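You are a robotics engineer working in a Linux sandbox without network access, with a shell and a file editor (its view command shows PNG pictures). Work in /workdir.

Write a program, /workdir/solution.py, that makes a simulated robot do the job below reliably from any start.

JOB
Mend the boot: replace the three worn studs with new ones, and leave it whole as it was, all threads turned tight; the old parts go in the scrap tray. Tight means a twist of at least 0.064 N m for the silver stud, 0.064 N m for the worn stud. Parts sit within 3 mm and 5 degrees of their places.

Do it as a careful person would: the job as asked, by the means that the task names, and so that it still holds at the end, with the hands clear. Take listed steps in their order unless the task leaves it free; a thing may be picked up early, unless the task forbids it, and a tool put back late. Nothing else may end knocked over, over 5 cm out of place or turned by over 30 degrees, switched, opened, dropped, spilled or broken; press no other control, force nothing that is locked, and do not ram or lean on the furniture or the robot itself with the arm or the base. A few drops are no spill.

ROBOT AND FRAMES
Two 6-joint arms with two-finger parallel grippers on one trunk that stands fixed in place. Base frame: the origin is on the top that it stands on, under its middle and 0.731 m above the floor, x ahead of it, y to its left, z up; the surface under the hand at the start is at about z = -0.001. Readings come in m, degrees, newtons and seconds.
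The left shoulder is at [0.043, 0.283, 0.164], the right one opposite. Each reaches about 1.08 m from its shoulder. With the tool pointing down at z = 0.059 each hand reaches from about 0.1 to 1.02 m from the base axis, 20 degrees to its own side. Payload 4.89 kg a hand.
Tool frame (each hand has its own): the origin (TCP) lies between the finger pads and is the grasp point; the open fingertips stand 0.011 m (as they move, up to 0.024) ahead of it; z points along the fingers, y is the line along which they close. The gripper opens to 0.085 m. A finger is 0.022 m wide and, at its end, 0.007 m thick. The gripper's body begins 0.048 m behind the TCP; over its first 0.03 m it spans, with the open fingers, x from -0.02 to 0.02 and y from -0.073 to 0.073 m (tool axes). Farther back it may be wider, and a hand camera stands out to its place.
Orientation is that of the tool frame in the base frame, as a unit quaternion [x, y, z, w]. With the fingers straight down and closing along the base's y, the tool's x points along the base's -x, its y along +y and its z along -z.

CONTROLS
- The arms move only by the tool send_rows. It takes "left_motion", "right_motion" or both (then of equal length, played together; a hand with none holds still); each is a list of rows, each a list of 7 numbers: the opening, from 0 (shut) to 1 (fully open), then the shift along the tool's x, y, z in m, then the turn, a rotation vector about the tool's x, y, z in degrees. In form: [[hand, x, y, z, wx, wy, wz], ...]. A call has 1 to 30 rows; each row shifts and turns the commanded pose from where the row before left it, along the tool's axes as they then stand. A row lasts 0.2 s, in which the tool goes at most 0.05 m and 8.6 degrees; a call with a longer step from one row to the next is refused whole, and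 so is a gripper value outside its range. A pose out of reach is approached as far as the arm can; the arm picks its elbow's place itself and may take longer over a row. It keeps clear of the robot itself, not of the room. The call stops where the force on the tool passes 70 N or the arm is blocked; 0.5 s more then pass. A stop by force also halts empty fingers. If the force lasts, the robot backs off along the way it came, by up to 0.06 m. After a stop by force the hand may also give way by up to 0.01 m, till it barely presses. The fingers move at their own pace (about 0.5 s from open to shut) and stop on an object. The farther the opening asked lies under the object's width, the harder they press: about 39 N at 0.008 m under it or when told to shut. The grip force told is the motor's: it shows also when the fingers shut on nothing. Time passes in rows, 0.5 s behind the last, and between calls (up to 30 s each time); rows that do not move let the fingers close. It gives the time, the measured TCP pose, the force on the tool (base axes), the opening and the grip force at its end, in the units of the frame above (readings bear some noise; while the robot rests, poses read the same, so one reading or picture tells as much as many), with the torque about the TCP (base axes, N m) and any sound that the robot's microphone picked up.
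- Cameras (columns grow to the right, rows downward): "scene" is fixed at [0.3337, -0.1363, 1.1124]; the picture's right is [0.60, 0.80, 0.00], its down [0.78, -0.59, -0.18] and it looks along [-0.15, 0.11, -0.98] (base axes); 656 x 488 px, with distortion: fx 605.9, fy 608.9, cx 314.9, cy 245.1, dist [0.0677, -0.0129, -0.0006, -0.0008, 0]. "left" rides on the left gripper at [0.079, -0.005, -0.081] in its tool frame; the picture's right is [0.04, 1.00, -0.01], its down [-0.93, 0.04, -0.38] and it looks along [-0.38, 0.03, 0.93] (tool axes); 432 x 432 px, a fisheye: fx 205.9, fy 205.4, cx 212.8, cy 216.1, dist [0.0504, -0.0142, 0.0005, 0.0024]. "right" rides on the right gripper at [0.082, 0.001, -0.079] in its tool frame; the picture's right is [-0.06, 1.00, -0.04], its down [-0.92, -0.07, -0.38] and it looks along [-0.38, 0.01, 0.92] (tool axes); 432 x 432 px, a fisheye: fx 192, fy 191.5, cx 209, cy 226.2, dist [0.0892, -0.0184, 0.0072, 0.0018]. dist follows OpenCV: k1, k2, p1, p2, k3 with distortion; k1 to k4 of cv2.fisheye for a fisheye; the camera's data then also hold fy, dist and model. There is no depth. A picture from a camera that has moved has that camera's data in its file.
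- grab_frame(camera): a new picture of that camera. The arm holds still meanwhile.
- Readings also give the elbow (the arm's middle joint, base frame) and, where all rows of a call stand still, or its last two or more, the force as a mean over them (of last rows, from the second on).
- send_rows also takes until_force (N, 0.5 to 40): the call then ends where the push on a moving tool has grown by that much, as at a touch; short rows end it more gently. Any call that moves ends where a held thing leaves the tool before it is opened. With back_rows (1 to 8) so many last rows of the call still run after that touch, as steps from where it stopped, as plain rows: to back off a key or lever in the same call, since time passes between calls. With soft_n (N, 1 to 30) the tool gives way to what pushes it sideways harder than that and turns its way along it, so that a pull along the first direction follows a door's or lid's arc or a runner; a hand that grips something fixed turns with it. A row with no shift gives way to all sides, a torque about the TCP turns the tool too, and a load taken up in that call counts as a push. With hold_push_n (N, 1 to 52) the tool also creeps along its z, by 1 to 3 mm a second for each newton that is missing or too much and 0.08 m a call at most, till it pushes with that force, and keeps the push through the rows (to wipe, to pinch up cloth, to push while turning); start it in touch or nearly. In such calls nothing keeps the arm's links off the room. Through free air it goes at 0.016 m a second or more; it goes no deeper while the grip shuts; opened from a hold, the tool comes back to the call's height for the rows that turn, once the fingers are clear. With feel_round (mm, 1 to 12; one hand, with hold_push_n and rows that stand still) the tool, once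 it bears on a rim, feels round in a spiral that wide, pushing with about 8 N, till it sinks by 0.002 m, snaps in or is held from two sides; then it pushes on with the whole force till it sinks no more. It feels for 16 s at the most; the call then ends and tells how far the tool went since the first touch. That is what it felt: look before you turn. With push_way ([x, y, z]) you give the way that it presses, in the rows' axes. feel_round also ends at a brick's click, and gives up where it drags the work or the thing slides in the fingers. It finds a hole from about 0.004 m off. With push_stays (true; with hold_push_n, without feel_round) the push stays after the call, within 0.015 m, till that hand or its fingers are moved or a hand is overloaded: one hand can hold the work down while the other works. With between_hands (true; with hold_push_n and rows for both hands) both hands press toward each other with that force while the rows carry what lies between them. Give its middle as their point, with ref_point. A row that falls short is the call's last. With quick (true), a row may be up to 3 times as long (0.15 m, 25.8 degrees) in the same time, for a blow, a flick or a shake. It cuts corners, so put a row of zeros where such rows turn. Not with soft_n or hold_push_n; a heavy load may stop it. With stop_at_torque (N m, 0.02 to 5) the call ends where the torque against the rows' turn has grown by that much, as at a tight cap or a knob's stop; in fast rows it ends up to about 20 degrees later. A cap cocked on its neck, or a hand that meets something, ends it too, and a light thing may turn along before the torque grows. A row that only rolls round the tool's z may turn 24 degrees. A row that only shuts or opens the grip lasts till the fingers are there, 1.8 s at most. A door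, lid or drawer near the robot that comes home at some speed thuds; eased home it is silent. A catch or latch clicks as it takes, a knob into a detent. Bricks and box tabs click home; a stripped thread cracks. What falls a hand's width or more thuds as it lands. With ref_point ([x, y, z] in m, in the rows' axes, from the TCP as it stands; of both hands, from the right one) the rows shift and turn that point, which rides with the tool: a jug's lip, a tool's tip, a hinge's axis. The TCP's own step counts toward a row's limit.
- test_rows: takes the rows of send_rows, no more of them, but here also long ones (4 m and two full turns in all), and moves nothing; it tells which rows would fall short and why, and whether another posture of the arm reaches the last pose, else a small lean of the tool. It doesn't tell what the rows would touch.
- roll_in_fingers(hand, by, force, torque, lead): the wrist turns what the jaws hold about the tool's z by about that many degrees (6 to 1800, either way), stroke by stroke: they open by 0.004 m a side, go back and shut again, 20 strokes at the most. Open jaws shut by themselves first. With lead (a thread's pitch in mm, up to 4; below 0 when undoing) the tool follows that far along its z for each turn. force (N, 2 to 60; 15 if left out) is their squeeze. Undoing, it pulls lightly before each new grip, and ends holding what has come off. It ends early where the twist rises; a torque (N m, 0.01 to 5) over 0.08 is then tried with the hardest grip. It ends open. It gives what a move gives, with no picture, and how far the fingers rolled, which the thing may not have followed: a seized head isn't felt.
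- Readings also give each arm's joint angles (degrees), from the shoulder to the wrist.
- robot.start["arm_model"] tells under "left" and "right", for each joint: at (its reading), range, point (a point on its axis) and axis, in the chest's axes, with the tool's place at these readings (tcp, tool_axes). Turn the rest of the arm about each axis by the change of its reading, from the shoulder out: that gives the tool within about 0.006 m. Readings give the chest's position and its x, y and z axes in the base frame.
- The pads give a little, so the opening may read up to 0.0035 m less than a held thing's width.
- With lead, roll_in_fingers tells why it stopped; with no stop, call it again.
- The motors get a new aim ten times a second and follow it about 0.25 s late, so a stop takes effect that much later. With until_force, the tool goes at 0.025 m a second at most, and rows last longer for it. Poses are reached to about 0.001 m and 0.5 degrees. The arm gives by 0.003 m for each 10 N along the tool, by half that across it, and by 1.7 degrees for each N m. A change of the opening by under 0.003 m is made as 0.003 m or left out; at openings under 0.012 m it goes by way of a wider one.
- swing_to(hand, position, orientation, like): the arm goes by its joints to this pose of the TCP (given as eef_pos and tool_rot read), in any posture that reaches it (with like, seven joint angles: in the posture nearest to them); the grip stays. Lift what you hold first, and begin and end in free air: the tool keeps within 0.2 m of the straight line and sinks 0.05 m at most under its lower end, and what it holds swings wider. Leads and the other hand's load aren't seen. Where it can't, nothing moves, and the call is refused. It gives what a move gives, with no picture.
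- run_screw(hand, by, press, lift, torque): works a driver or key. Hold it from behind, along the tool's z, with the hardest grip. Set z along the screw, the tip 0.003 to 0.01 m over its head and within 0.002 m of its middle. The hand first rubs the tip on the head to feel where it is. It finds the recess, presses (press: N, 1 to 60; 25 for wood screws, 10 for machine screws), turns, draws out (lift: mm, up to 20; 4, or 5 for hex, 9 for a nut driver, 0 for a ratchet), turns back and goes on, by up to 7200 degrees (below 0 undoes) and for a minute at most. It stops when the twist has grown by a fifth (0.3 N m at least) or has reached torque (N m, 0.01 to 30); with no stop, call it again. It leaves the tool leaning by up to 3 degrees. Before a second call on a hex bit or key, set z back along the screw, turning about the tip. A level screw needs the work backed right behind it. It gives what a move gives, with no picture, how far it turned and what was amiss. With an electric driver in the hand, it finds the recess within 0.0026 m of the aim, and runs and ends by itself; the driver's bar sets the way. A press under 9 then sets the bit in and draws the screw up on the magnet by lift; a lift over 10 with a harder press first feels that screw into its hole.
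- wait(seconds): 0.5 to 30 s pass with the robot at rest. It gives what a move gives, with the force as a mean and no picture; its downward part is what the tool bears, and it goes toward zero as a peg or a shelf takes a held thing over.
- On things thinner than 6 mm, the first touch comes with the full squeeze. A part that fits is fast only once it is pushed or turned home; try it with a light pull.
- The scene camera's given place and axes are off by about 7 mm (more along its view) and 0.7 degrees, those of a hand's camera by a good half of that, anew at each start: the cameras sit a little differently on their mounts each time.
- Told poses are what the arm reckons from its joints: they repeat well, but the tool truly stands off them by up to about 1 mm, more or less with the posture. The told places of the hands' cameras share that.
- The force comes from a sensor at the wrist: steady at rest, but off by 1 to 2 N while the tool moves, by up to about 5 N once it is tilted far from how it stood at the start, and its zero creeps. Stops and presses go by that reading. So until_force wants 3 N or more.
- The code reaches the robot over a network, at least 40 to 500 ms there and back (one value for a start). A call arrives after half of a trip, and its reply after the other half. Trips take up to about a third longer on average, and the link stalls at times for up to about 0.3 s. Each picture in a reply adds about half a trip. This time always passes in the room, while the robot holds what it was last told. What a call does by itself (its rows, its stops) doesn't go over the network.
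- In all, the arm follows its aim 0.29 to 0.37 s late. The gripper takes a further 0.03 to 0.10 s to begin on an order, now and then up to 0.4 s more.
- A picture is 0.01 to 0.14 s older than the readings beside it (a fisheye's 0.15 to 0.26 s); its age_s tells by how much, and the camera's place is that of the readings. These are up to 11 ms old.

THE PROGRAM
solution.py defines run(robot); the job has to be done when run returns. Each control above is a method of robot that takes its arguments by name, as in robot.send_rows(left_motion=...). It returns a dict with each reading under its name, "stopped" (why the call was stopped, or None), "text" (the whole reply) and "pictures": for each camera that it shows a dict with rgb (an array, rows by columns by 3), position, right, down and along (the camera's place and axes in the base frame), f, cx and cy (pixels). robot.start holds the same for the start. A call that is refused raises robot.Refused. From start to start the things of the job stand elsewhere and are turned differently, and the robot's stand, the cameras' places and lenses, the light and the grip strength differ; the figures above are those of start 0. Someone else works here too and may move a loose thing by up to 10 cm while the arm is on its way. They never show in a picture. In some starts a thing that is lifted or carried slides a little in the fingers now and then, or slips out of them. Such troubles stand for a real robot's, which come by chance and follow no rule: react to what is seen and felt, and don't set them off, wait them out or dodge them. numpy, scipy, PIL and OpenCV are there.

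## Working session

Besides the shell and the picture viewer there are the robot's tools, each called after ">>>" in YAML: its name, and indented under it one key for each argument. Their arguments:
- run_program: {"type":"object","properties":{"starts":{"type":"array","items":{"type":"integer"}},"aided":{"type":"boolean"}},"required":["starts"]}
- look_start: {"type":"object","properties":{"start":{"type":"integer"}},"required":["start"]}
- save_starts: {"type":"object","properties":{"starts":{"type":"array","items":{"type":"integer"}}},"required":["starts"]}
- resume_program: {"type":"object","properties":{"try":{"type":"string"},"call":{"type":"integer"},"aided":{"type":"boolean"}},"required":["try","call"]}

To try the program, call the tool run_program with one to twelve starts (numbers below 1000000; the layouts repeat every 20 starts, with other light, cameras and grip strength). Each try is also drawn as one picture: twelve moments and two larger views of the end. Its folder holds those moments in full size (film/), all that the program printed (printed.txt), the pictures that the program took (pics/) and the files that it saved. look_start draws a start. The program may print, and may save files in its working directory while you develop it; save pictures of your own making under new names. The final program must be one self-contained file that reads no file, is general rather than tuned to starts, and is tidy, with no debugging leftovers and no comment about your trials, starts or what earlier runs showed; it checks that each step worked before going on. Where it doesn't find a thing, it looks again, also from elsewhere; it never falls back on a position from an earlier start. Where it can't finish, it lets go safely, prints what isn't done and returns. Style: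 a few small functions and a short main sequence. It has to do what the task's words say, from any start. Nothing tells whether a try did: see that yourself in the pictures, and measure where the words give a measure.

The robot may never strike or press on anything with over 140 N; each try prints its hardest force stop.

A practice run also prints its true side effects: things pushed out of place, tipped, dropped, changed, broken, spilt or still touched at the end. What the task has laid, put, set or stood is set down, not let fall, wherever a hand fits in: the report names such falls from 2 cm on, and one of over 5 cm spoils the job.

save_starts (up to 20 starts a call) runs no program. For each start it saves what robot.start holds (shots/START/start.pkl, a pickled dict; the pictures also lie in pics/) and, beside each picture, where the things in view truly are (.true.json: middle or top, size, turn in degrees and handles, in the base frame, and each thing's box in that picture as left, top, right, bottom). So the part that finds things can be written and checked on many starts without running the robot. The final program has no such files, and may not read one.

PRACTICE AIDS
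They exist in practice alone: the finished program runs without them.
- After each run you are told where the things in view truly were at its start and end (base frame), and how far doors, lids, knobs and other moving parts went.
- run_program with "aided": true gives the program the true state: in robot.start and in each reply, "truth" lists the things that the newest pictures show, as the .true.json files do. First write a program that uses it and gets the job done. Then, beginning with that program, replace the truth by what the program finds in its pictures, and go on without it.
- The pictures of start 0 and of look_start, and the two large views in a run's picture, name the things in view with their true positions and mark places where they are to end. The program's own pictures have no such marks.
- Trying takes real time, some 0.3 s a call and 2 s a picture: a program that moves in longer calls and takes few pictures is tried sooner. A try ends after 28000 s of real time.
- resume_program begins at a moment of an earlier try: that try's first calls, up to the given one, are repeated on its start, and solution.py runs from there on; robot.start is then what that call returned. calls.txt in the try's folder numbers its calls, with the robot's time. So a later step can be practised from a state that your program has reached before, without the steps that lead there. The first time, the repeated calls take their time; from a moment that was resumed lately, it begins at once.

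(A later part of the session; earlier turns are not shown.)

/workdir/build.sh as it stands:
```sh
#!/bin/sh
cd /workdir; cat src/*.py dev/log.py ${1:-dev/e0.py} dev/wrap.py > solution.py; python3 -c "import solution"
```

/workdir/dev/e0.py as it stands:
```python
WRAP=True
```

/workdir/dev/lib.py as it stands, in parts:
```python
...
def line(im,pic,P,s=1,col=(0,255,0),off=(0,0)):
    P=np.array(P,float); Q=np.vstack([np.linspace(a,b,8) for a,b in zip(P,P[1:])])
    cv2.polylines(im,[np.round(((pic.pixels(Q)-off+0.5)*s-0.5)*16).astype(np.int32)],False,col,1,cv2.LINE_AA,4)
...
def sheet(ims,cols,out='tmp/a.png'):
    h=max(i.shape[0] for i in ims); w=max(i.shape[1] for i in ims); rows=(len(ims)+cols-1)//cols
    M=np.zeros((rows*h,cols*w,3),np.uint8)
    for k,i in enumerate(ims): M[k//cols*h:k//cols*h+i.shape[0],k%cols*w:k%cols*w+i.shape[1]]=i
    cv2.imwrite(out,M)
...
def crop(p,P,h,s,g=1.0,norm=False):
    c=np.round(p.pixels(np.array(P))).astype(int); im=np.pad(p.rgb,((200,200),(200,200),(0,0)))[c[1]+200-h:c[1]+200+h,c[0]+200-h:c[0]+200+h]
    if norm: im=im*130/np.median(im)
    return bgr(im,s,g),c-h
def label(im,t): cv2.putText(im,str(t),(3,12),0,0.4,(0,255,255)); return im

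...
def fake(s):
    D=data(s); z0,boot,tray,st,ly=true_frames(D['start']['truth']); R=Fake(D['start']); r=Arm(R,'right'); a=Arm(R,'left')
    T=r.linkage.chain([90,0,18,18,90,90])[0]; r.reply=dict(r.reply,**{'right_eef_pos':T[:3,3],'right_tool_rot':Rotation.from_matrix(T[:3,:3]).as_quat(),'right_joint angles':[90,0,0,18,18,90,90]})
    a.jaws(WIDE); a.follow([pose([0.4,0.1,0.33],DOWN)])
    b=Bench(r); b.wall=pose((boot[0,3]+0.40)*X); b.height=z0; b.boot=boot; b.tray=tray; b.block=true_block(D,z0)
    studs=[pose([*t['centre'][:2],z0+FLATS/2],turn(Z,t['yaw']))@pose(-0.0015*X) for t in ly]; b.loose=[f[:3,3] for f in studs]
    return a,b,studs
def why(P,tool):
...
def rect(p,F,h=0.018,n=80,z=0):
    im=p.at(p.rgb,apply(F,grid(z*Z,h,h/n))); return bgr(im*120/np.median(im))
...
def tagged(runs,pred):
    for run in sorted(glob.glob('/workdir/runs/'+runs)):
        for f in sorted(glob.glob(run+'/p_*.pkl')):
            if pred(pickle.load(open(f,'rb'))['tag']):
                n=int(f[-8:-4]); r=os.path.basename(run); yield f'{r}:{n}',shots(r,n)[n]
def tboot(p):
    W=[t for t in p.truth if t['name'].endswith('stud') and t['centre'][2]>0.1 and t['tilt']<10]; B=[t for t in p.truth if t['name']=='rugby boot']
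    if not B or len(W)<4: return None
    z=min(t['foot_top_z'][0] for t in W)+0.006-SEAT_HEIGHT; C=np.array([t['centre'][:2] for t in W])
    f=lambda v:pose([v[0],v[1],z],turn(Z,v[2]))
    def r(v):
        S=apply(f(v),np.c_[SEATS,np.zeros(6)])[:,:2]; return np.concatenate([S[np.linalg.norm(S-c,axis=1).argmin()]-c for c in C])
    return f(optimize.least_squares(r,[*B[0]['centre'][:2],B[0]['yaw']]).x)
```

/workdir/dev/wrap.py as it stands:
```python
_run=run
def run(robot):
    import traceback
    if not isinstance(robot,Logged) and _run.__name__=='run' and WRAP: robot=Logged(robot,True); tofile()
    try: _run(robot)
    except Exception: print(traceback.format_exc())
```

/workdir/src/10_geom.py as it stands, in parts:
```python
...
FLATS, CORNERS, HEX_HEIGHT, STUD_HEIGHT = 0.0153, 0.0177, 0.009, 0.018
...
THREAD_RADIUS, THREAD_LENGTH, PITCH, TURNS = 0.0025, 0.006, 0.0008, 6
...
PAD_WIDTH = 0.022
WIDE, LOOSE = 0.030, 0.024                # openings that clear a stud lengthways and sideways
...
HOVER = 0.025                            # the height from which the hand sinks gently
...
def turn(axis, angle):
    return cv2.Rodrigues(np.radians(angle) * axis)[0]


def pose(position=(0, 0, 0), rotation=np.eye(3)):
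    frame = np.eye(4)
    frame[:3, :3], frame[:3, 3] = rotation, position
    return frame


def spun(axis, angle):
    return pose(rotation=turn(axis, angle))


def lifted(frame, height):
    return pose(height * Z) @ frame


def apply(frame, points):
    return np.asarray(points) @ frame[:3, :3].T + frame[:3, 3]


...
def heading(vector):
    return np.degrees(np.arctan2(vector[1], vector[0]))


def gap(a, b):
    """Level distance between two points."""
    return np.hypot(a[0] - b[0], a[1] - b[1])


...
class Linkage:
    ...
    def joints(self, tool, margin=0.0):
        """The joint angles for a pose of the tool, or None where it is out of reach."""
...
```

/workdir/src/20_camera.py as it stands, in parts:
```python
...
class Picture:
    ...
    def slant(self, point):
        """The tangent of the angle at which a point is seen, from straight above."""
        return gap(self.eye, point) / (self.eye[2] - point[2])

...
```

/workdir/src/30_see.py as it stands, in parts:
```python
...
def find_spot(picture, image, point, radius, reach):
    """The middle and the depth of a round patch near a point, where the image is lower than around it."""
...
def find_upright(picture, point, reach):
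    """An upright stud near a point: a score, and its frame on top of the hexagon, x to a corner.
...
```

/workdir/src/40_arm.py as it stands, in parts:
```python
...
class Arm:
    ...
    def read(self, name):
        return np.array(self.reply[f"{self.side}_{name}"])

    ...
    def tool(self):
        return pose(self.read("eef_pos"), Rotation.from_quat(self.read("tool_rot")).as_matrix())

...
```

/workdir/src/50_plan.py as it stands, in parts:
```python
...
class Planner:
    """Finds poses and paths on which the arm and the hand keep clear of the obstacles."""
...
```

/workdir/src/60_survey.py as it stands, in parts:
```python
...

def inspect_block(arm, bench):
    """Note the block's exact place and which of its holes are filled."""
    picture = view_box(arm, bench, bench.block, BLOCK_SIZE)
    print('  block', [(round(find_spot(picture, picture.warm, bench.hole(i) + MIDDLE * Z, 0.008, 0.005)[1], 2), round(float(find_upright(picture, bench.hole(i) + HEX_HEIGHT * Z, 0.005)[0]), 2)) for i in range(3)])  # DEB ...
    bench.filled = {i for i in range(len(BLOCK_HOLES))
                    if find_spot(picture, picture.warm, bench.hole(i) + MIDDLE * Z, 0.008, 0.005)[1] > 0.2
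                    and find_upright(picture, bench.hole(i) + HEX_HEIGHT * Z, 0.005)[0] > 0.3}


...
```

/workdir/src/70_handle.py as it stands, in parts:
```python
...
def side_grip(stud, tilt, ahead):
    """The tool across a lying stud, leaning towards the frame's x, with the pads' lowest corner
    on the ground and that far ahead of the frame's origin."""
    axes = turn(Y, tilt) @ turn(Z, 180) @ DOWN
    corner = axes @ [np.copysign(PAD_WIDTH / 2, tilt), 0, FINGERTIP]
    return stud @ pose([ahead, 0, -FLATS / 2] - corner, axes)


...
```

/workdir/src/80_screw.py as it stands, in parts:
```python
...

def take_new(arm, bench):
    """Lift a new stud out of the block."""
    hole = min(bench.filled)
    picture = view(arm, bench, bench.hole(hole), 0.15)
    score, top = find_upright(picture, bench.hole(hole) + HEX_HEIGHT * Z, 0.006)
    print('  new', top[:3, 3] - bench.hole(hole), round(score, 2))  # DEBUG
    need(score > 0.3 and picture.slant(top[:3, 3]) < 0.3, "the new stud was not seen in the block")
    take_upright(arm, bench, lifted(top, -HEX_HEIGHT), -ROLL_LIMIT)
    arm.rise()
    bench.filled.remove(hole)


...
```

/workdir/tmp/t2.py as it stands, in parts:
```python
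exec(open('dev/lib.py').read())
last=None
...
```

```bash
cd /workdir && grep -B3 -A5 'touch None' runs/027_start7/log.txt | cut -c1-200 | head -64; cat runs/027_start7/printed.txt | head
```

```text
  #704 t=1155.7/1006 l30  p=[0.1474, -0.2677, 0.0437] F=[0.1, 1.1, -0.6] Tz=-0.09 w=0.0241 gf=0.1 j6=66.9
  #705 t=1157.2/1007 l4  p=[0.1505, -0.2703, 0.0438] F=[0.06, 2.03, -1.36] Tz=-0.15 w=0.0241 gf=0.1 j6=78.1
  #706 t=1160.9/1008 l15 {'until_force': 3.5} p=[0.1503, -0.2708, 0.0186] F=[0.4, 1.3, -0.4] Tz=-0.1 w=0.0241 gf=0.0 j6=78.1
  pick 20.0 yaw -180 cost 0 touch None
Setback: the fingers did not come down beside the stud
  #707 t=1162.0/1009 l1  p=[0.1503, -0.2708, 0.0185] F=[0.19, 1.13, -1.28] Tz=-0.1 w=0.0299 gf=0.1 j6=78.1
  #708 t=1162.9/1009 l1  p=[0.1503, -0.2709, 0.0186] F=[0.16, 1.03, -1.56] Tz=-0.08 w=0.0299 gf=0.0 j6=78.1
  #709 t=1164.2/1010 l3  p=[0.1502, -0.2707, 0.0426] F=[0.1, 1.6, -1.9] Tz=-0.13 w=0.0299 gf=0.1 j6=78.1
  #711 t=1168.8/1012 l19  p=[0.3602, 0.0515, 0.3038] F=[0.7, -0.3, -1.2] Tz=-0.02 w=0.0299 gf=0.0 j6=34.5
--
  #758 t=1217.0/1049 l18  p=[0.3601, 0.0511, 0.3032] F=[0.5, 0.6, -1.1] Tz=-0.01 w=0.0241 gf=0.1 j6=34.5
  #762 t=1221.4/1051 l17  p=[0.15, -0.2709, 0.0482] F=[0.83, 1.37, -1.41] Tz=-0.1 w=0.0241 gf=0.1 j6=77.8
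  #763 t=1225.1/1053 l15 {'until_force': 3.5} p=[0.1499, -0.2713, 0.0199] F=[0.7, 1.9, -1.0] Tz=-0.13 w=0.0241 gf=0.1 j6=77.8
  pick 20.0 yaw -180 cost 0 touch None
Setback: the fingers did not come down beside the stud
  #764 t=1226.2/1054 l1  p=[0.1499, -0.2713, 0.0199] F=[0.73, 1.82, -0.69] Tz=-0.12 w=0.0299 gf=0.1 j6=77.8
  #765 t=1227.1/1054 l1  p=[0.1499, -0.2713, 0.0199] F=[0.7, 1.87, -0.67] Tz=-0.14 w=0.0299 gf=0.0 j6=77.8
  #766 t=1228.4/1055 l3  p=[0.1501, -0.2712, 0.0448] F=[0.0, 1.2, -1.3] Tz=-0.11 w=0.0299 gf=0.1 j6=77.8
  #768 t=1233.0/1057 l19  p=[0.3598, 0.0507, 0.3047] F=[0.5, -0.1, -1.1] Tz=-0.01 w=0.0299 gf=0.1 j6=34.6
--
  #815 t=1280.9/1097 l18  p=[0.3601, 0.0511, 0.3051] F=[1.0, 0.4, -0.7] Tz=0.0 w=0.0241 gf=0.0 j6=34.6
  #819 t=1285.3/1100 l17  p=[0.1502, -0.2704, 0.0494] F=[0.54, 1.31, -0.74] Tz=-0.12 w=0.0241 gf=0.1 j6=76.6
  #820 t=1289.0/1102 l15 {'until_force': 3.5} p=[0.1499, -0.2703, 0.0198] F=[0.4, 1.1, -0.7] Tz=-0.1 w=0.0241 gf=0.1 j6=76.6
  pick 20.0 yaw -180 cost 0 touch None
Setback: the fingers did not come down beside the stud
  #821 t=1290.1/1102 l1  p=[0.1497, -0.2703, 0.0196] F=[0.23, 1.18, -1.16] Tz=-0.11 w=0.0299 gf=0.0 j6=76.7
  #822 t=1291.0/1103 l1  p=[0.1497, -0.2703, 0.0196] F=[0.15, 1.24, -1.38] Tz=-0.1 w=0.0299 gf=0.1 j6=76.7
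  #823 t=1292.3/1103 l3  p=[0.1495, -0.2706, 0.0446] F=[1.8, 1.4, -1.3] Tz=-0.11 w=0.0299 gf=0.1 j6=76.7
  #825 t=1296.9/1106 l19  p=[0.3601, 0.0515, 0.3046] F=[1.1, 0.2, 0.3] Tz=-0.01 w=0.0299 gf=0.0 j6=34.7
--
  #872 t=1344.7/1144 l18  p=[0.3602, 0.0513, 0.3046] F=[1.0, 0.4, -0.2] Tz=-0.01 w=0.0241 gf=0.1 j6=34.8
  #876 t=1348.9/1147 l16  p=[0.1664, -0.2712, 0.0494] F=[1.19, -1.47, -0.86] Tz=-0.06 w=0.0241 gf=0.1 j6=57.5
  #877 t=1352.6/1149 l15 {'until_force': 3.5} p=[0.1665, -0.2708, 0.0192] F=[1.5, -0.7, -0.1] Tz=-0.01 w=0.0241 gf=0.1 j6=57.5
  pick 30.0 yaw -180 cost 1.75 touch None
Setback: the fingers did not come down beside the stud
  #878 t=1353.7/1150 l1  p=[0.1665, -0.2708, 0.0192] F=[1.55, -0.52, -0.01] Tz=0.01 w=0.0299 gf=0.0 j6=57.5
  #879 t=1354.6/1150 l1  p=[0.1665, -0.2708, 0.0192] F=[1.56, -0.55, -0.04] Tz=-0.01 w=0.0299 gf=0.1 j6=57.5
  #880 t=1355.9/1151 l3  p=[0.1665, -0.2709, 0.0444] F=[1.7, -1.2, -1.4] Tz=-0.05 w=0.0299 gf=0.1 j6=57.5
  #882 t=1360.3/1153 l18  p=[0.3597, 0.0512, 0.3052] F=[1.1, 0.0, -0.1] Tz=-0.02 w=0.0299 gf=0.1 j6=34.7
--
  #929 t=1408.3/1194 l18  p=[0.3602, 0.0517, 0.3047] F=[0.7, 0.7, -0.1] Tz=-0.03 w=0.0241 gf=0.1 j6=34.6
  #935 t=1415.4/1198 l29  p=[0.1671, -0.2701, 0.0499] F=[1.63, -0.3, -0.66] Tz=0.06 w=0.0241 gf=0.0 j6=-121.2
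  #936 t=1419.1/1200 l15 {'until_force': 3.5} p=[0.1667, -0.2701, 0.0196] F=[1.7, -1.0, 0.1] Tz=-0.02 w=0.0241 gf=0.1 j6=-121.2
  pick 30.0 yaw 0 cost 1.75 touch None
Setback: the fingers did not come down beside the stud
  #937 t=1420.2/1200 l1  p=[0.1667, -0.27, 0.0196] F=[1.66, -1.01, 0.15] Tz=-0.05 w=0.0299 gf=0.0 j6=-121.2
  #938 t=1421.1/1201 l1  p=[0.1667, -0.27, 0.0196] F=[1.69, -0.98, 0.16] Tz=-0.01 w=0.0299 gf=0.1 j6=-121.2
  #939 t=1422.4/1201 l3  p=[0.1669, -0.2702, 0.0446] F=[1.5, -0.7, -0.8] Tz=-0.01 w=0.0299 gf=0.0 j6=-121.2
  #941 t=1429.2/1205 l30  p=[0.3507, 0.0045, 0.3161] F=[1.1, 0.2, -1.2] Tz=-0.02 w=0.0299 gf=0.0 j6=13.7
--
  #989 t=1478.3/1242 l18  p=[0.3604, 0.0517, 0.3049] F=[1.0, 0.0, -0.4] Tz=-0.03 w=0.0241 gf=0.0 j6=34.7
  #995 t=1482.9/1245 l17  p=[0.1632, -0.2706, 0.0497] F=[1.74, -0.5, -0.76] Tz=0.0 w=0.0241 gf=0.0 j6=65.9
  #996 t=1486.6/1246 l15 {'until_force': 3.5} p=[0.1634, -0.2706, 0.019] F=[1.8, 0.5, 0.3] Tz=0.04 w=0.0241 gf=0.0 j6=65.9
  pick 15.0 yaw -180 cost 1.38 touch None
Setback: the fingers did not come down beside the stud
  #997 t=1487.7/1247 l1  p=[0.1634, -0.2706, 0.019] F=[1.77, 0.56, 0.24] Tz=0.04 w=0.0299 gf=0.1 j6=65.9
  #998 t=1488.6/1248 l1  p=[0.1634, -0.2706, 0.019] F=[1.78, 0.59, 0.23] Tz=0.02 w=0.0299 gf=0.3 j6=65.9
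  #999 t=1490.0/1248 l3  p=[0.1632, -0.2705, 0.0441] F=[1.6, -0.6, -0.3] Tz=-0.01 w=0.0299 gf=0.1 j6=66.0
  #1001 t=1494.3/1250 l18  p=[0.3598, 0.0514, 0.3051] F=[1.3, 0.3, 0.6] Tz=-0.01 w=0.0299 gf=0.0 j6=34.6
--
  #1048 t=1541.8/1286 l18  p=[0.3604, 0.0515, 0.3048] F=[0.7, -0.4, -1.3] Tz=-0.01 w=0.0241 gf=0.0 j6=34.6
  #1054 t=1546.3/1289 l17  p=[0.1575, -0.2709, 0.0496] F=[1.09, 0.82, -1.19] Tz=-0.08 w=0.0241 gf=0.0 j6=76.8
  #1055 t=1550.0/1291 l15 {'until_force': 3.5} p=[0.1573, -0.2708, 0.0192] F=[0.2, 1.0, -0.5] Tz=-0.07 w=0.0241 gf=0.1 j6=76.8
  pick 15.0 yaw -180 cost 1.38 touch None
```

```bash
cd /workdir && cat > dev/e1.py <<'E'
WRAP=False
def run(robot):
    print(robot.start['text'][-700:]); print(robot.start['stopped'])
E
./build.sh dev/e1.py
```

```text
(no output)
```

>>> resume_program:
  try: "027_start7"
  call: 706
  aided: true

```text
start 7: the program ran to its end; ended at 1161 s after 0 calls; force stops 0; side effects: none; picture: runs/030_start7/film.png
truly, at the start (base frame, m): silver stud middle [0.157, 0.053, 0.0], turned -57.0 degrees; silver stud middle [0.29, 0.188, 0.146], turned -91.0 degrees; silver stud middle [0.237, 0.064, 0.146], turned -91.0 degrees; silver stud middle [0.229, -0.172, 0.017], turned -28.0 degrees; silver stud middle [0.154, -0.283, 0.0], turned -160.0 degrees; silver stud middle [0.285, 0.003, 0.146], turned -91.0 degrees; worn stud middle [0.249, 0.189, 0.146], turned -91.0 degrees; worn stud middle [0.295, 0.062, 0.146], turned -91.0 degrees; worn stud middle [0.239, 0.004, 0.146], turned -91.0 degrees; scrap tray top [0.354, -0.152, -0.003], turned -69.0 degrees; scrap tray middle [0.354, -0.152, 0.004], turned -69.0 degrees; rugby boot middle [0.267, 0.091, 0.066], turned -91.0 degrees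; stud block middle [0.229, -0.172, 0.002], turned -77.0 degrees
truly, at the end (base frame, m): silver stud middle [0.295, 0.062, 0.146], turned 100.0 degrees; silver stud middle [0.29, 0.188, 0.146], turned -92.0 degrees; silver stud middle [0.237, 0.064, 0.146], turned -92.0 degrees; silver stud middle [0.249, 0.189, 0.146], turned 50.0 degrees; silver stud middle [0.159, -0.271, 0.0], turned -180.0 degrees; silver stud middle [0.285, 0.002, 0.146], turned -92.0 degrees; worn stud middle [0.347, -0.135, 0.009], turned 150.0 degrees; worn stud middle [0.361, -0.171, 0.009], turned 150.0 degrees; worn stud middle [0.239, 0.004, 0.146], turned -92.0 degrees; scrap tray top [0.354, -0.152, -0.003], turned -69.0 degrees; stud block middle [0.229, -0.173, 0.002], turned -77.0 degrees; scrap tray middle [0.354, -0.152, 0.004], turned -69.0 degrees; rugby boot middle [0.267, 0.091, 0.066], turned -92.0 degrees
172]
left_ft_force: [0.4, 1.3, -0.4]
left_wrist_torque: [-0.11, -0.09, -0.1]
left_gripper_width: 0.0241
left_finger_force: 0.1
left_joint angles: [78.1, 40.4, 0.0, 88.8, 133.1, 109.4, 78.1]
left_elbow: [0.11, 0.149, 0.4871]
right_eef_pos: [-0.0745, -0.1985, 0.7196]
right_tool_rot: [0.0, 1.0, 0.002, -0.001]
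right_ft_force: [0.3, 1.1, 0.0]
right_wrist_torque: [-0.13, 0.06, -0.04]
right_gripper_width: 0.0853
right_finger_force: 0.0
right_joint angles: [89.9, -0.3, 0.0, 18.6, 18.5, 89.9, 90.0]
right_elbow: [0.0531, -0.4221, 0.5889]
left joints allow a turn about the tool's z of: [0.0, -20.0]
chest position: [-0.0001, 0.0001, 0.1641]
chest axes: [[1.0, 0.0, 0.0], [0.0, 1.0, 0.0], [0.0, 0.0, 1.0]]
None
```

```bash
cd /workdir && grep -h '  new ' runs/027_start*/log.txt | tr '\n' ';'; cat > tmp/t3.py <<'E'
exec(open('dev/lib.py').read())
ims=[]
for name,p in tagged('027*',lambda t:'inspect_block' in t or t.startswith('take_new')):
    S=[t for t in p.truth if t['name']=='silver stud' and t['tilt']<10 and 0.01<t['centre'][2]<0.05]
    if not S: continue
    t=S[0]; c=np.array([*t['centre'][:2],t['foot_top_z'][1]-0.009])
    sc,F=find_upright(p,c+[0.002,0.002,0],0.006)
    ims.append(label(rect(p,pose(c),0.02,80),f"{name[9:]} {p.tag[:4]} {sc:.2f} s{p.slant(c):.2f}"))
    cv2.putText(ims[-1],str(((F[:3,3]-c)[:2]*1000).round(1)),(3,150),0,0.4,(0,255,255))
sheet(ims,9)
E
python3 tmp/t3.py
```

```text
  new [-0.0004  0.0004  0.009 ] 0.61;  new [-0.0003  0.0026  0.009 ] 0.5;  new [0.0004 0.0024 0.009 ] 0.42;  new [-0.0003 -0.0009  0.009 ] 0.31;  new [-0.0006  0.0007  0.009 ] 0.57;  new [-0.0002  0.      0.009 ] 0.32;  new [0.0001 0.0001 0.009 ] 0.5;  new [-0.0009 -0.001   0.009 ] 0.52;  new [0.0006 0.0028 0.009 ] 0.4;  new [-0.0004  0.0002  0.009 ] 0.52;  new [0.0001 0.0007 0.009 ] 0.57;  new [ 0.0002 -0.0017  0.009 ] 0.58;  new [ 0.0004 -0.0004  0.009 ] 0.54;  new [-0.0012 -0.0011  0.009 ] 0.45;  new [ 0.     -0.0028  0.009 ] 0.59;  new [-0.0012  0.0011  0.009 ] 0.55;  new [-0.0017  0.0008  0.009 ] 0.58;  new [-0.0009  0.0019  0.009 ] 0.01;  new [-0.0015  0.0023  0.009 ] 0.47;  new [-0.0006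 -0.0011  0.009 ] 0.6;  new [ 0.0003 -0.0009  0.009 ] 0.61;  new [ 0.     -0.0003  0.009 ] 0.68;  new [ 0.     -0.0002  0.009 ] 0.34;  new [-0.0005  0.0029  0.009 ] 0.5;  new [-0.0007  0.      0.009 ] 0.46;  new [0.0008 0.0004 0.009 ] 0.57;  new [-0.0001  0.0032  0.009 ] 0.39;
```

View /workdir/tmp/a.png

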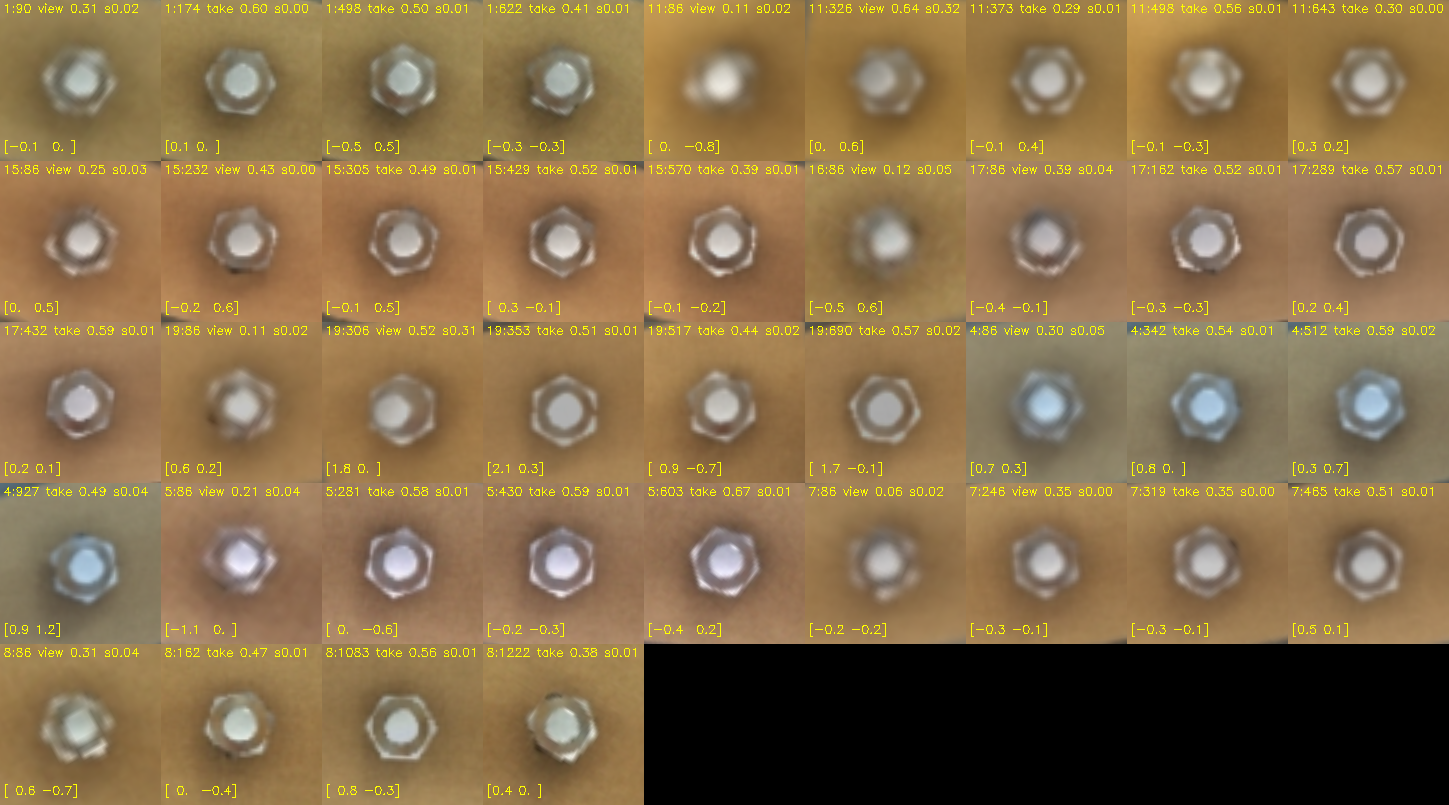

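```bash
cd /workdir && grep -v '^  #.*j6=[-0-9.]*\( STOP\)\?$' runs/027_start4/log.txt | grep -v '  seat \|  twist\|torque grew\|  block \|inspect_seat\|  pull\|pushed\|turned' | sed -n '/boot err/,$p' | cut -c1-150 | awk '!/hop/ || $2%4==0' | sed -n '28,130p'
```

```text
  examine [ 0.2999 -0.109   0.1413] 56 90 0.56 0.02
  #155 picture examine/search/take_stock
  examine [ 0.223  -0.003   0.0013] -101 21 0.29 0.05
  #159 picture search/take_stock
  #163 picture examine/search/take_stock
  examine [ 0.2721 -0.2736  0.0193] 24 90 0.81 0.08
STATE ['worn', 'fitted', 'fitted', 'worn', 'worn', 'fitted'] set() 3
  #167 picture examine/clear_away
  examine [ 0.2719 -0.2742  0.0193] 24 90 0.81 0.01
  pick 0.0 yaw -180 cost 1.0 touch -0.0001
  width 0.0153
Setback: a stud stood on end
  #188 picture survey/take_stock
  #216 picture view_box/inspect_tray
  #220 picture view_box/inspect_block
  #224 picture examine/take_stock
  examine [ 0.1923 -0.1965  0.0013] 54 0 0.77 0.01
  #228 picture examine/take_stock
  examine [ 0.166  -0.3452  0.0013] -101 0 0.79 0.01
  #232 picture search/take_stock
  #236 picture examine/search/take_stock
  examine [ 0.3252 -0.0684  0.1413] 178 0 0.29 0.08
  #240 picture search/take_stock
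  #244 picture examine/search/take_stock
  examine [ 0.2295 -0.3255  0.0013] -14 21 0.64 0.02
STATE ['worn', 'fitted', 'fitted', 'worn', 'worn', 'fitted'] set() 3
  #248 picture examine/clear_away
  examine [ 0.2294 -0.3256  0.0013] -13 21 0.66 0.01
  pick 15.0 yaw -180 cost 1.0 touch -0.0
  width 0.0177
STATE ['worn', 'fitted', 'fitted', 'worn', 'worn', 'fitted'] set() 3
  #263 picture examine/clear_away
  examine [ 0.2198 -0.36    0.0013] -30 0 0.76 0.0
  pick 20.0 yaw -180 cost 0 touch 0.0002
  width 0.0177
  #274 picture stand_in_block/clear_away
  hole [ 0.0008 -0.0009  0.    ] 1.41 tilt 70.0 0.0177
  hop 0 [ 0.2 -0.  -3.2]
STATE ['worn', 'fitted', 'fitted', 'worn', 'worn', 'fitted'] {2} 2
  #328 picture view_box/inspect_tray
  set down 0.011601091539613875
STATE ['empty', 'fitted', 'fitted', 'worn', 'worn', 'fitted'] {2} 2
  #342 picture take_new/fit_new
  new [-0.0012  0.0011  0.009 ] 0.55
  mouth -0.0005989103921928973
  tight -0.09
STATE ['tight', 'fitted', 'fitted', 'worn', 'worn', 'fitted'] set() 2
  #405 picture examine/clear_away
  examine [ 0.1655 -0.3449  0.0013] -101 0 0.8 0.05
  pick 0.0 yaw -75 cost 2.86 touch -0.0004
  width 0.0245
STATE ['tight', 'fitted', 'fitted', 'worn', 'worn', 'fitted'] set() 2
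  #434 picture examine/clear_away
  examine [ 0.2195 -0.3624  0.0013] -29 0 0.73 0.02
  pick 25.0 yaw -180 cost 0.1 touch 0.0001
  width 0.0177
  #444 picture stand_in_block/clear_away
  hole [ 0.0012 -0.0002  0.    ] 0.76 tilt 65.0 0.0177
  hop 0 [-0.   0.4 -2.9]
STATE ['tight', 'fitted', 'fitted', 'worn', 'worn', 'fitted'] {2} 1
  #498 picture view_box/inspect_tray
  set down 0.0046010915396138725
STATE ['tight', 'fitted', 'fitted', 'empty', 'worn', 'fitted'] {2} 1
  #512 picture take_new/fit_new
  new [-0.0017  0.0008  0.009 ] 0.58
  mouth 0.00030109575270281796
  tight -0.09
STATE ['tight', 'fitted', 'fitted', 'tight', 'worn', 'fitted'] set() 1
  #589 picture examine/clear_away
  examine [ 0.1923 -0.1962  0.0013] 54 0 0.75 0.02
  pick 0.0 yaw 0 cost 1.36 touch 0.0001
  width 0.0177
STATE ['tight', 'fitted', 'fitted', 'tight', 'worn', 'fitted'] set() 1
  #604 picture examine/clear_away
  examine [ 0.1598 -0.211   0.0013] 90 0 0.71 0.01
  pick 20.0 yaw -180 cost 0 touch 0.0001
  width 0.0177
  #614 picture stand_in_block/clear_away
  hole [ 0.0031  0.0001 -0.    ] 1.5 tilt 70.0 0.0177
  hop 0 [-1.2  0.4  0.2]
  hop 4 [ 1.1 -0.2 -0.3]
  hop 8 [-1.7 -1.3 -0.5]
  hop 12 [ 1.9  1.2 -0.2]
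  hop 16 [-1.7 -1.3  0.4]
  hop 20 [1.1 2.  0.5]
Setback: the stud did not find the hole in the block
  #676 picture survey/take_stock
  #704 picture view_box/inspect_tray
  #708 picture view_box/inspect_block
  #712 picture search/take_stock
  #716 picture examine/search/take_stock
  examine [ 0.1903 -0.1647  0.0013] 91 0 0.75 0.04
STATE ['tight', 'fitted', 'fitted', 'tight', 'worn', 'fitted'] set() 1
  #720 picture examine/clear_away
  examine [ 0.1905 -0.1647  0.0013] 91 0 0.73 0.0
  pick 15.0 yaw -180 cost 1.38 touch 0.0001
  width 0.0177
STATE ['tight', 'fitted', 'fitted', 'tight', 'worn', 'fitted'] set() 1
  #735 picture examine/clear_away
  examine [ 0.1606 -0.2094  0.0013] 91 0 0.75 0.01
  pick 20.0 yaw -180 cost 0 touch -0.0
  width 0.0177
  #745 picture stand_in_block/clear_away
```

```bash
cd /workdir && sed -n '/#745 picture/,/#800/p' runs/027_start4/log.txt | cut -c1-200 | head -40; cat > tmp/t4.py <<'E'
exec(open('dev/lib.py').read())
ims=[]
for name,p in tagged(sys.argv[1],lambda t:t.startswith('stand_in_block')):
    tilt=90-round(np.degrees(np.arccos(-p.tool[2,2]))/5)*5
    ahead = PAD_WIDTH * np.cos(np.radians(tilt)) - (HEX_HEIGHT + THREAD_LENGTH) / 2
    hold = side_grip(pose(), tilt, ahead) @ spun(Z, 180 * (tilt > 45))
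    F=p.tool@np.linalg.inv(hold)
    im,off=crop(p,F[:3,3],45,3,0.7)
    for x,r in ((0.0135,0.0042),(0.0045,0.0085),(-0.0105,0.0025)):
        line(im,p,apply(F,[[x,r*np.cos(a),r*np.sin(a)] for a in np.linspace(0,6.29,13)]),3,(0,255,0),off)
    ims.append(label(im,f"{name[9:]} {tilt}"))
sheet(ims,6)
E
python3 tmp/t4.py '027*'
```

```text
  #745 picture stand_in_block/clear_away
  hole [ 0.0004 -0.0018  0.    ] 1.5 tilt 70.0 0.0177
  #746 t=1284.4/1142 l16 {'until_force': 3.5} p=[0.2768, -0.2334, 0.0335] F=[1.0, 2.0, 0.6] Tz=0.3 w=0.0177 gf=25.1 j6=15.3 STOP
  hop 0 [-0.3 -0.1  0.4]
  #747 t=1285.4/1143 l1  p=[0.2771, -0.2332, 0.0372] F=[1.4, 1.9, -0.6] Tz=0.28 w=0.0177 gf=24.1 j6=15.2
  #748 t=1287.6/1145 l11 {'until_force': 3.5} p=[0.2759, -0.233, 0.0327] F=[1.8, 1.6, 0.0] Tz=0.29 w=0.0177 gf=24.8 j6=15.0 STOP
  hop 1 [ 0.6 -0.4 -0.4]
  #749 t=1288.6/1146 l1  p=[0.2758, -0.2327, 0.0373] F=[1.1, 1.8, -0.1] Tz=0.26 w=0.0177 gf=24.6 j6=15.0
  #750 t=1290.8/1149 l11 {'until_force': 3.5} p=[0.2771, -0.2348, 0.0342] F=[1.4, 2.1, 0.3] Tz=0.32 w=0.0177 gf=24.3 j6=14.9 STOP
  hop 2 [-0.9  1.2  1.1]
  #751 t=1291.8/1150 l1  p=[0.2762, -0.2342, 0.0375] F=[1.6, 2.2, -0.4] Tz=0.33 w=0.0177 gf=25.7 j6=14.8
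  #752 t=1293.8/1152 l11 {'until_force': 3.5} p=[0.2763, -0.2325, 0.0332] F=[1.3, 2.2, -0.1] Tz=0.32 w=0.0177 gf=24.2 j6=14.9 STOP
  hop 3 [ 0.3 -0.9  0.1]
  #753 t=1294.8/1153 l1  p=[0.2762, -0.2327, 0.0376] F=[1.1, 2.4, 0.1] Tz=0.33 w=0.0177 gf=24.9 j6=15.1
  #754 t=1297.1/1155 l11 {'until_force': 3.5} p=[0.2762, -0.2337, 0.0326] F=[0.6, 2.4, 0.9] Tz=0.31 w=0.0177 gf=24.6 j6=15.4 STOP
  hop 4 [ 0.2  0.3 -0.5]
  #755 t=1298.1/1156 l1  p=[0.276, -0.2334, 0.0368] F=[1.4, 1.6, -0.1] Tz=0.24 w=0.0177 gf=24.5 j6=14.9
  #756 t=1300.1/1158 l10 {'until_force': 3.5} p=[0.2773, -0.2339, 0.0345] F=[1.4, 1.9, 0.9] Tz=0.29 w=0.0177 gf=25.0 j6=15.0 STOP
  hop 5 [-0.9  0.3  1.4]
  #757 t=1301.0/1159 l1  p=[0.277, -0.2334, 0.0382] F=[1.4, 2.1, -0.5] Tz=0.3 w=0.0177 gf=25.1 j6=14.9
  #758 t=1303.1/1161 l11 {'until_force': 3.5} p=[0.2759, -0.2322, 0.0336] F=[1.1, 2.2, 1.1] Tz=0.32 w=0.0177 gf=23.9 j6=15.0 STOP
  hop 6 [ 0.8 -1.2  0.5]
  #759 t=1304.0/1162 l1  p=[0.2757, -0.2319, 0.0368] F=[1.1, 1.7, -0.5] Tz=0.25 w=0.0177 gf=24.6 j6=14.9
  #760 t=1306.2/1164 l11 {'until_force': 3.5} p=[0.2757, -0.235, 0.0332] F=[1.4, 2.2, 0.1] Tz=0.32 w=0.0177 gf=24.7 j6=14.9 STOP
  hop 7 [0.5 1.6 0.1]
  #761 t=1307.2/1165 l1  p=[0.2757, -0.2349, 0.0376] F=[1.4, 2.0, -0.5] Tz=0.28 w=0.0177 gf=24.4 j6=14.9
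  #762 t=1309.3/1166 l11 {'until_force': 3.5} p=[0.2779, -0.2329, 0.0334] F=[0.9, 1.9, 0.7] Tz=0.28 w=0.0177 gf=24.8 j6=14.7 STOP
  hop 8 [-1.3 -0.8  0.3]
  #763 t=1310.3/1168 l1  p=[0.278, -0.2327, 0.0378] F=[1.4, 1.9, -0.2] Tz=0.3 w=0.0177 gf=24.4 j6=14.6
  #764 t=1312.6/1170 l11 {'until_force': 3.5} p=[0.2753, -0.2331, 0.0329] F=[1.1, 2.6, 1.2] Tz=0.38 w=0.0177 gf=24.6 j6=15.3 STOP
  hop 9 [ 1.2 -0.2 -0.2]
  #765 t=1313.6/1171 l1  p=[0.2745, -0.2325, 0.0371] F=[1.3, 2.4, 0.0] Tz=0.36 w=0.0177 gf=24.3 j6=15.1
  #766 t=1315.7/1173 l11 {'until_force': 3.5} p=[0.2763, -0.2346, 0.0329] F=[1.6, 2.0, 0.9] Tz=0.3 w=0.0177 gf=24.7 j6=15.3 STOP
  hop 10 [-0.   1.1 -0.2]
  #767 t=1316.7/1174 l1  p=[0.2766, -0.2348, 0.0372] F=[1.6, 2.2, -0.2] Tz=0.32 w=0.0177 gf=25.1 j6=15.1
  #768 t=1318.9/1176 l11 {'until_force': 3.5} p=[0.2774, -0.232, 0.0334] F=[0.9, 2.9, 2.0] Tz=0.37 w=0.0177 gf=24.7 j6=14.9 STOP
  hop 11 [-0.7 -1.6  0.3]
  #769 t=1319.9/1177 l1  p=[0.2773, -0.2319, 0.0371] F=[1.4, 2.1, 0.0] Tz=0.31 w=0.0177 gf=24.6 j6=14.7
  #770 t=1322.3/1180 l11 {'until_force': 3.5} p=[0.2748, -0.2343, 0.0317] F=[1.5, 2.4, 1.3] Tz=0.36 w=0.0177 gf=24.5 j6=15.0 STOP
  hop 12 [ 1.5  1.1 -1.4]
```

View /workdir/tmp/a.png

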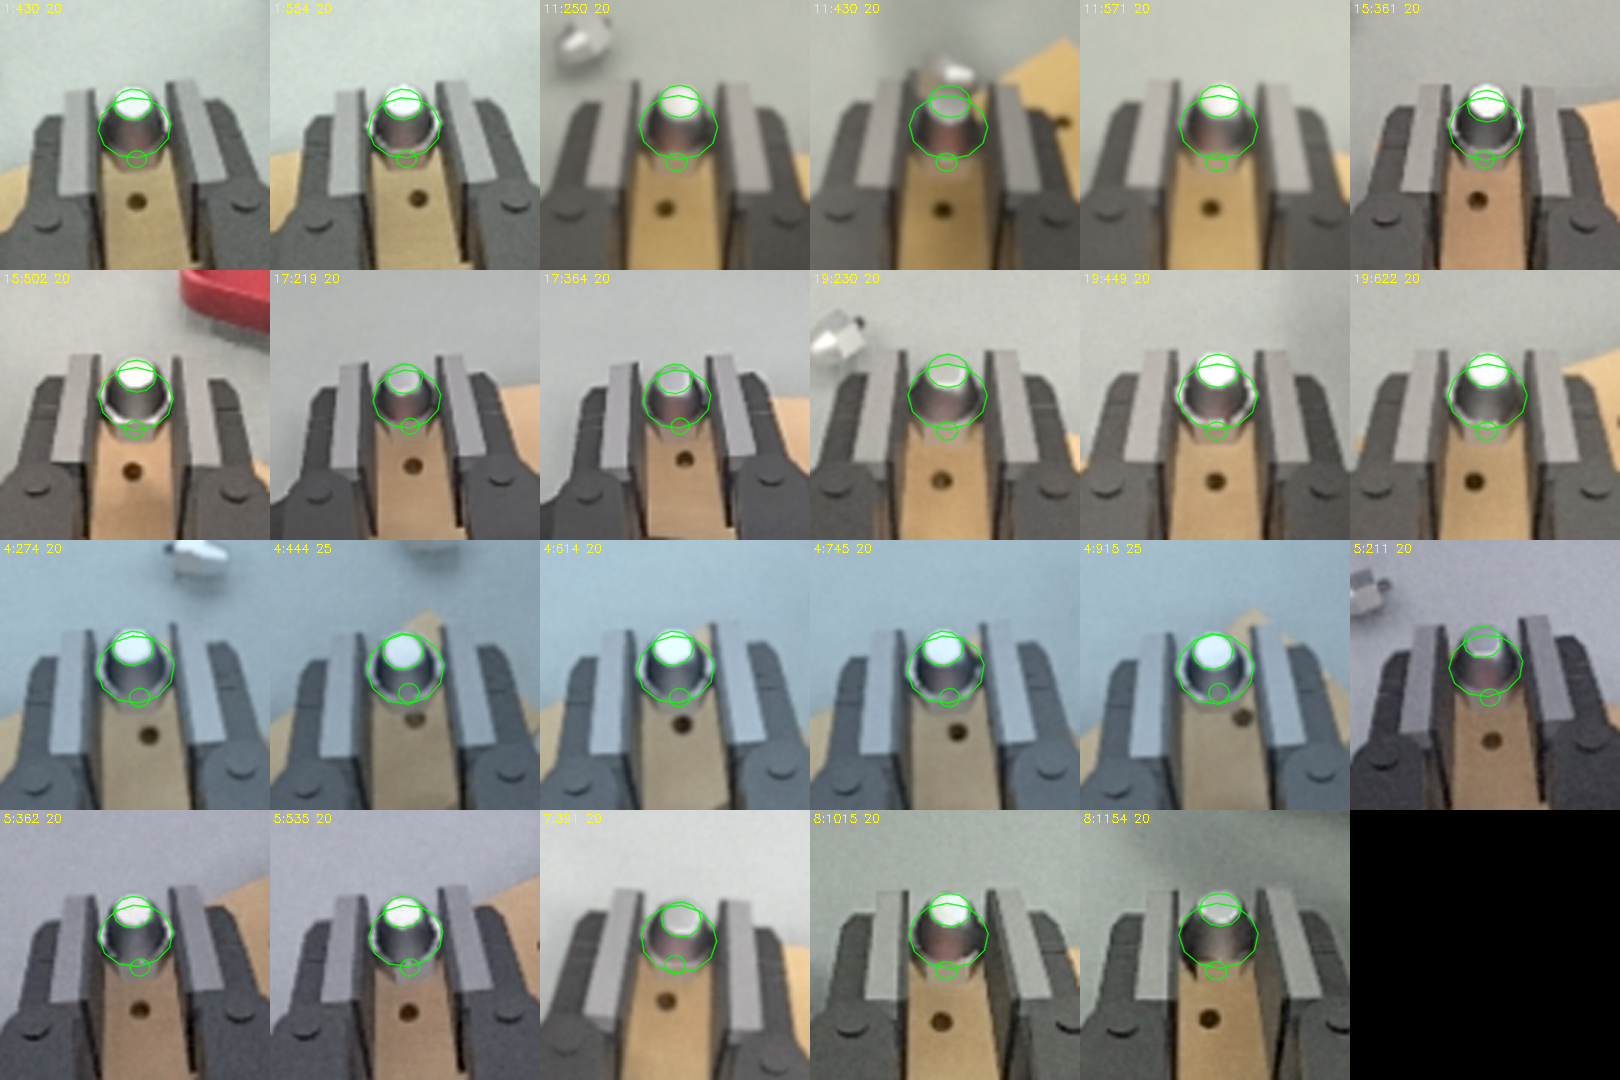

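```bash
cd /workdir && sed -n '/#770 /,/#860/p' runs/027_start4/log.txt | grep -v '^  #.*j6=[-0-9.]*\( STOP\)\?$' | cut -c1-200 | head -20; cat > tmp/t5.py <<'E'
exec(open('dev/lib.py').read())
for name,p in tagged('027*',lambda t:t.startswith('stand_in_block')):
    s=int(name.split('start')[1].split(':')[0])
    a,b,studs=fake(s); b.loose=[]; b.filled=set()
    B=[t for t in p.truth if t['name']=='stud block']
    if B: b.block=pose([*B[0]['centre'][:2],b.height],turn(Z,B[0]['yaw']))
    tilt=90-round(np.degrees(np.arccos(-p.tool[2,2]))/5)*5
    ahead = PAD_WIDTH * np.cos(np.radians(tilt)) - (HEX_HEIGHT + THREAD_LENGTH) / 2
    hold = side_grip(pose(), tilt, ahead)
    F=p.tool@np.linalg.inv(hold); T=lifted(p.tool,-HOVER); th=apply(lifted(F,-HOVER),-0.0105*X)
    hole,depth=find_spot(p,p.light,th,0.0028,0.005)
    tr=min((b.hole(i) for i in range(3)),key=lambda h:gap(h,th))
    S=min((t for t in p.truth if t['name']=='silver stud'),key=lambda t:np.linalg.norm(t['centre']-F[:3,3]))
    P=Planner(a,b,LOOSE); P.hand=P.hand[14:]
    R=turn(Z,heading(T[:3,2]))
    print(name,tilt,'hole-true',((hole-tr)@R*1000).round(1),'stud-true',((apply(F,0.0015*X)-S['centre'])@R*1000).round(1),S['tilt'],why(P,T),a.linkage.joints(T).round())
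E
python3 tmp/t5.py
```

```text
  hop 12 [ 1.5  1.1 -1.4]
  hop 13 [-1.4 -0.   1.3]
  hop 14 [ 1.1 -0.7 -0.5]
  hop 15 [-0.4  1.5  0.4]
  hop 16 [-1.  -1.4  0.2]
  hop 17 [ 2.2 -0.  -1.6]
STATE ['tight', 'fitted', 'fitted', 'tight', 'worn', 'fitted'] {2} 0
  #787 picture inspect_seat/remove_worn
  seat 4 0.9 [-0.0001 -0.0002  0.009 ] 30 0.0 True
  pull -2.4 0.0001
  pull -2.5 0.0
  pull -2.7 0.0
  pull -2.6 0.0
  pull -2.3 0.0
  pull -2.7 0.0001
  pull -2.7 0.0
  pull 0.5 0.001
  #833 picture view_box/inspect_tray
  set down 0.006201091539613873
STATE ['tight', 'fitted', 'fitted', 'tight', 'empty', 'fitted'] {2} 0
027_start1:430 20 hole-true [-0.1 -0.   0.1] stud-true [-0.3 -0.   0.1] 0 1mm hand[-0.05  0.02 -0.12] vs [0.065 0.002 0.012] [54. 72. 32. 35. 68.  8.]
027_start1:554 20 hole-true [-0.7 -0.3  0.5] stud-true [-1.1  0.2 -0.5] 0 3mm hand[-0.05  0.02 -0.12] vs [0.065 0.002 0.012] [51. 66. 43. 42. 61. 12.]
027_start11:250 20 hole-true [0.1 1.2 0.1] stud-true [-0.8  0.5  0.1] 1 1mm hand[-0.05  0.02 -0.12] vs [0.065 0.002 0.012] [47. 54. 69. 60. 47. 20.]
027_start11:430 20 hole-true [0.2 0.3 1. ] stud-true [-0.8  0.1  1. ] 0 4mm hand[-0.05 -0.02 -0.12] vs [0.002 0.045 0.012] [58. 70. 35. 35. 83.  3.]
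027_start11:571 20 hole-true [ 0.8  0.8 -0.1] stud-true [-0.3 -0.1 -0.1] 0 0mm hand[-0.05  0.02 -0.12] vs [0.065 0.002 0.012] [47. 54. 68. 60. 47. 20.]
027_start15:361 20 hole-true [0.2 0.1 0. ] stud-true [-0.4  0.5 -2. ] 0 13mm hand[ 0.    0.   -0.09] vs [0.065 0.002 0.012] [60. 73. 29. 34. 62. 11.]
027_start15:502 20 hole-true [-0.2  0.4 -0. ] stud-true [-0.4 -0.1 -0. ] 2 10mm link5 vs [0.025 0.025 0.525] [ 88.  44.  91.  95. 153. -46.]
027_start17:219 20 hole-true [ 0.5  0.6 -0.4] stud-true [-0.3 -0.7  0.6] 2 0mm hand[-0.05 -0.02 -0.12] vs [0.065 0.002 0.012] [47. 69. 39. 51. 38. 28.]
027_start17:364 20 hole-true [ 1.   0.8 -0.4] stud-true [-0.4 -0.1  1.6] 0 2mm hand[-0.05  0.02 -0.12] vs [0.065 0.002 0.012] [46. 61. 57. 69. 31. 38.]
027_start19:230 20 hole-true [-2.1  1.6  0.6] stud-true [-2.3  0.5  0.6] 1 5mm hand[-0.05 -0.02 -0.12] vs [0.065 0.002 0.012] [40. 47. 85. 89. 28. 43.]
027_start19:449 20 hole-true [-1.5 -0.4  1.3] stud-true [-1.6 -0.3  0.3] 1 2mm hand[-0.05 -0.02 -0.12] vs [0.002 0.045 0.012] [47. 61. 53. 46. 65. 10.]
027_start19:622 20 hole-true [-1.5  0.5  0.6] stud-true [-2.2 -0.7 -0.4] 1 11mm link15 vs [0.5 1.  0.5] [47. 71. 32. 38. 55. 15.]
027_start4:274 20 hole-true [ 0.2 -0.   0. ] stud-true [-1.3 -0.8 -1. ] 1 4mm hand[ 0.    0.   -0.09] vs [0.065 0.002 0.012] [48. 68. 39. 42. 54. 15.]
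027_start4:444 25 hole-true [-0.6 -1.1 -0.5] stud-true [-0.9 -0.7  0.5] 0 10mm hand[-0.05 -0.02 -0.09] vs [0.065 0.002 0.012] [51. 71. 30. 40. 62. 14.]
027_start4:614 20 hole-true [ 0.1 -0.7 -0.4] stud-true [-1.4 -0.4 -0.4] 1 4mm hand[ 0.    0.   -0.09] vs [0.065 0.002 0.012] [48. 68. 39. 42. 55. 15.]
027_start4:745 20 hole-true [-0.2 -1.1 -0.4] stud-true [-1.  -0.7 -0.4] 0 4mm hand[ 0.    0.   -0.09] vs [0.065 0.002 0.012] [48. 68. 39. 42. 54. 15.]
027_start4:915 25 hole-true [ 0.6 -1.1 -0.2] stud-true [-1.2 -0.5  0.8] 2 9mm hand[-0.05 -0.02 -0.09] vs [0.065 0.002 0.012] [51. 71. 30. 40. 62. 14.]
027_start5:211 20 hole-true [0.2 0.1 0.3] stud-true [-0.9 -0.3  0.3] 0 7mm hand[ 0.    0.   -0.09] vs [0.065 0.002 0.012] [44. 47. 85. 82. 33. 35.]
027_start5:362 20 hole-true [-0.   0.7  0.5] stud-true [-0.3  0.5  0.5] 0 14mm hand[-0.05 -0.02 -0.09] vs [1.    1.    0.497] [55. 77. 21. 30. 67.  9.]
027_start5:535 20 hole-true [0.1 0.6 0.7] stud-true [ 0.7  0.1 -0.3] 1 14mm hand[-0.05 -0.02 -0.09] vs [1.    1.    0.497] [55. 77. 21. 29. 67.  9.]
027_start7:391 20 hole-true [-0.3  0.7 -0.1] stud-true [ 0.1  0.2 -0.1] 0 6mm hand[ 0.    0.   -0.09] vs [0.065 0.002 0.012] [42. 48. 82. 78. 34. 33.]
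027_start8:1015 20 hole-true [-1.   1.   0.5] stud-true [-1.4 -0.1 -0.5] 1 5mm hand[-0.05  0.02 -0.12] vs [0.065 0.002 0.012] [50. 58. 59. 57. 44. 22.]
027_start8:1154 20 hole-true [-0.6 -0.1  0.1] stud-true [-0.8 -0.1 -1.9] 0 2mm hand[-0.05  0.02 -0.09] vs [0.065 0.002 0.012] [65. 73. 28. 31. 95. -2.]
```

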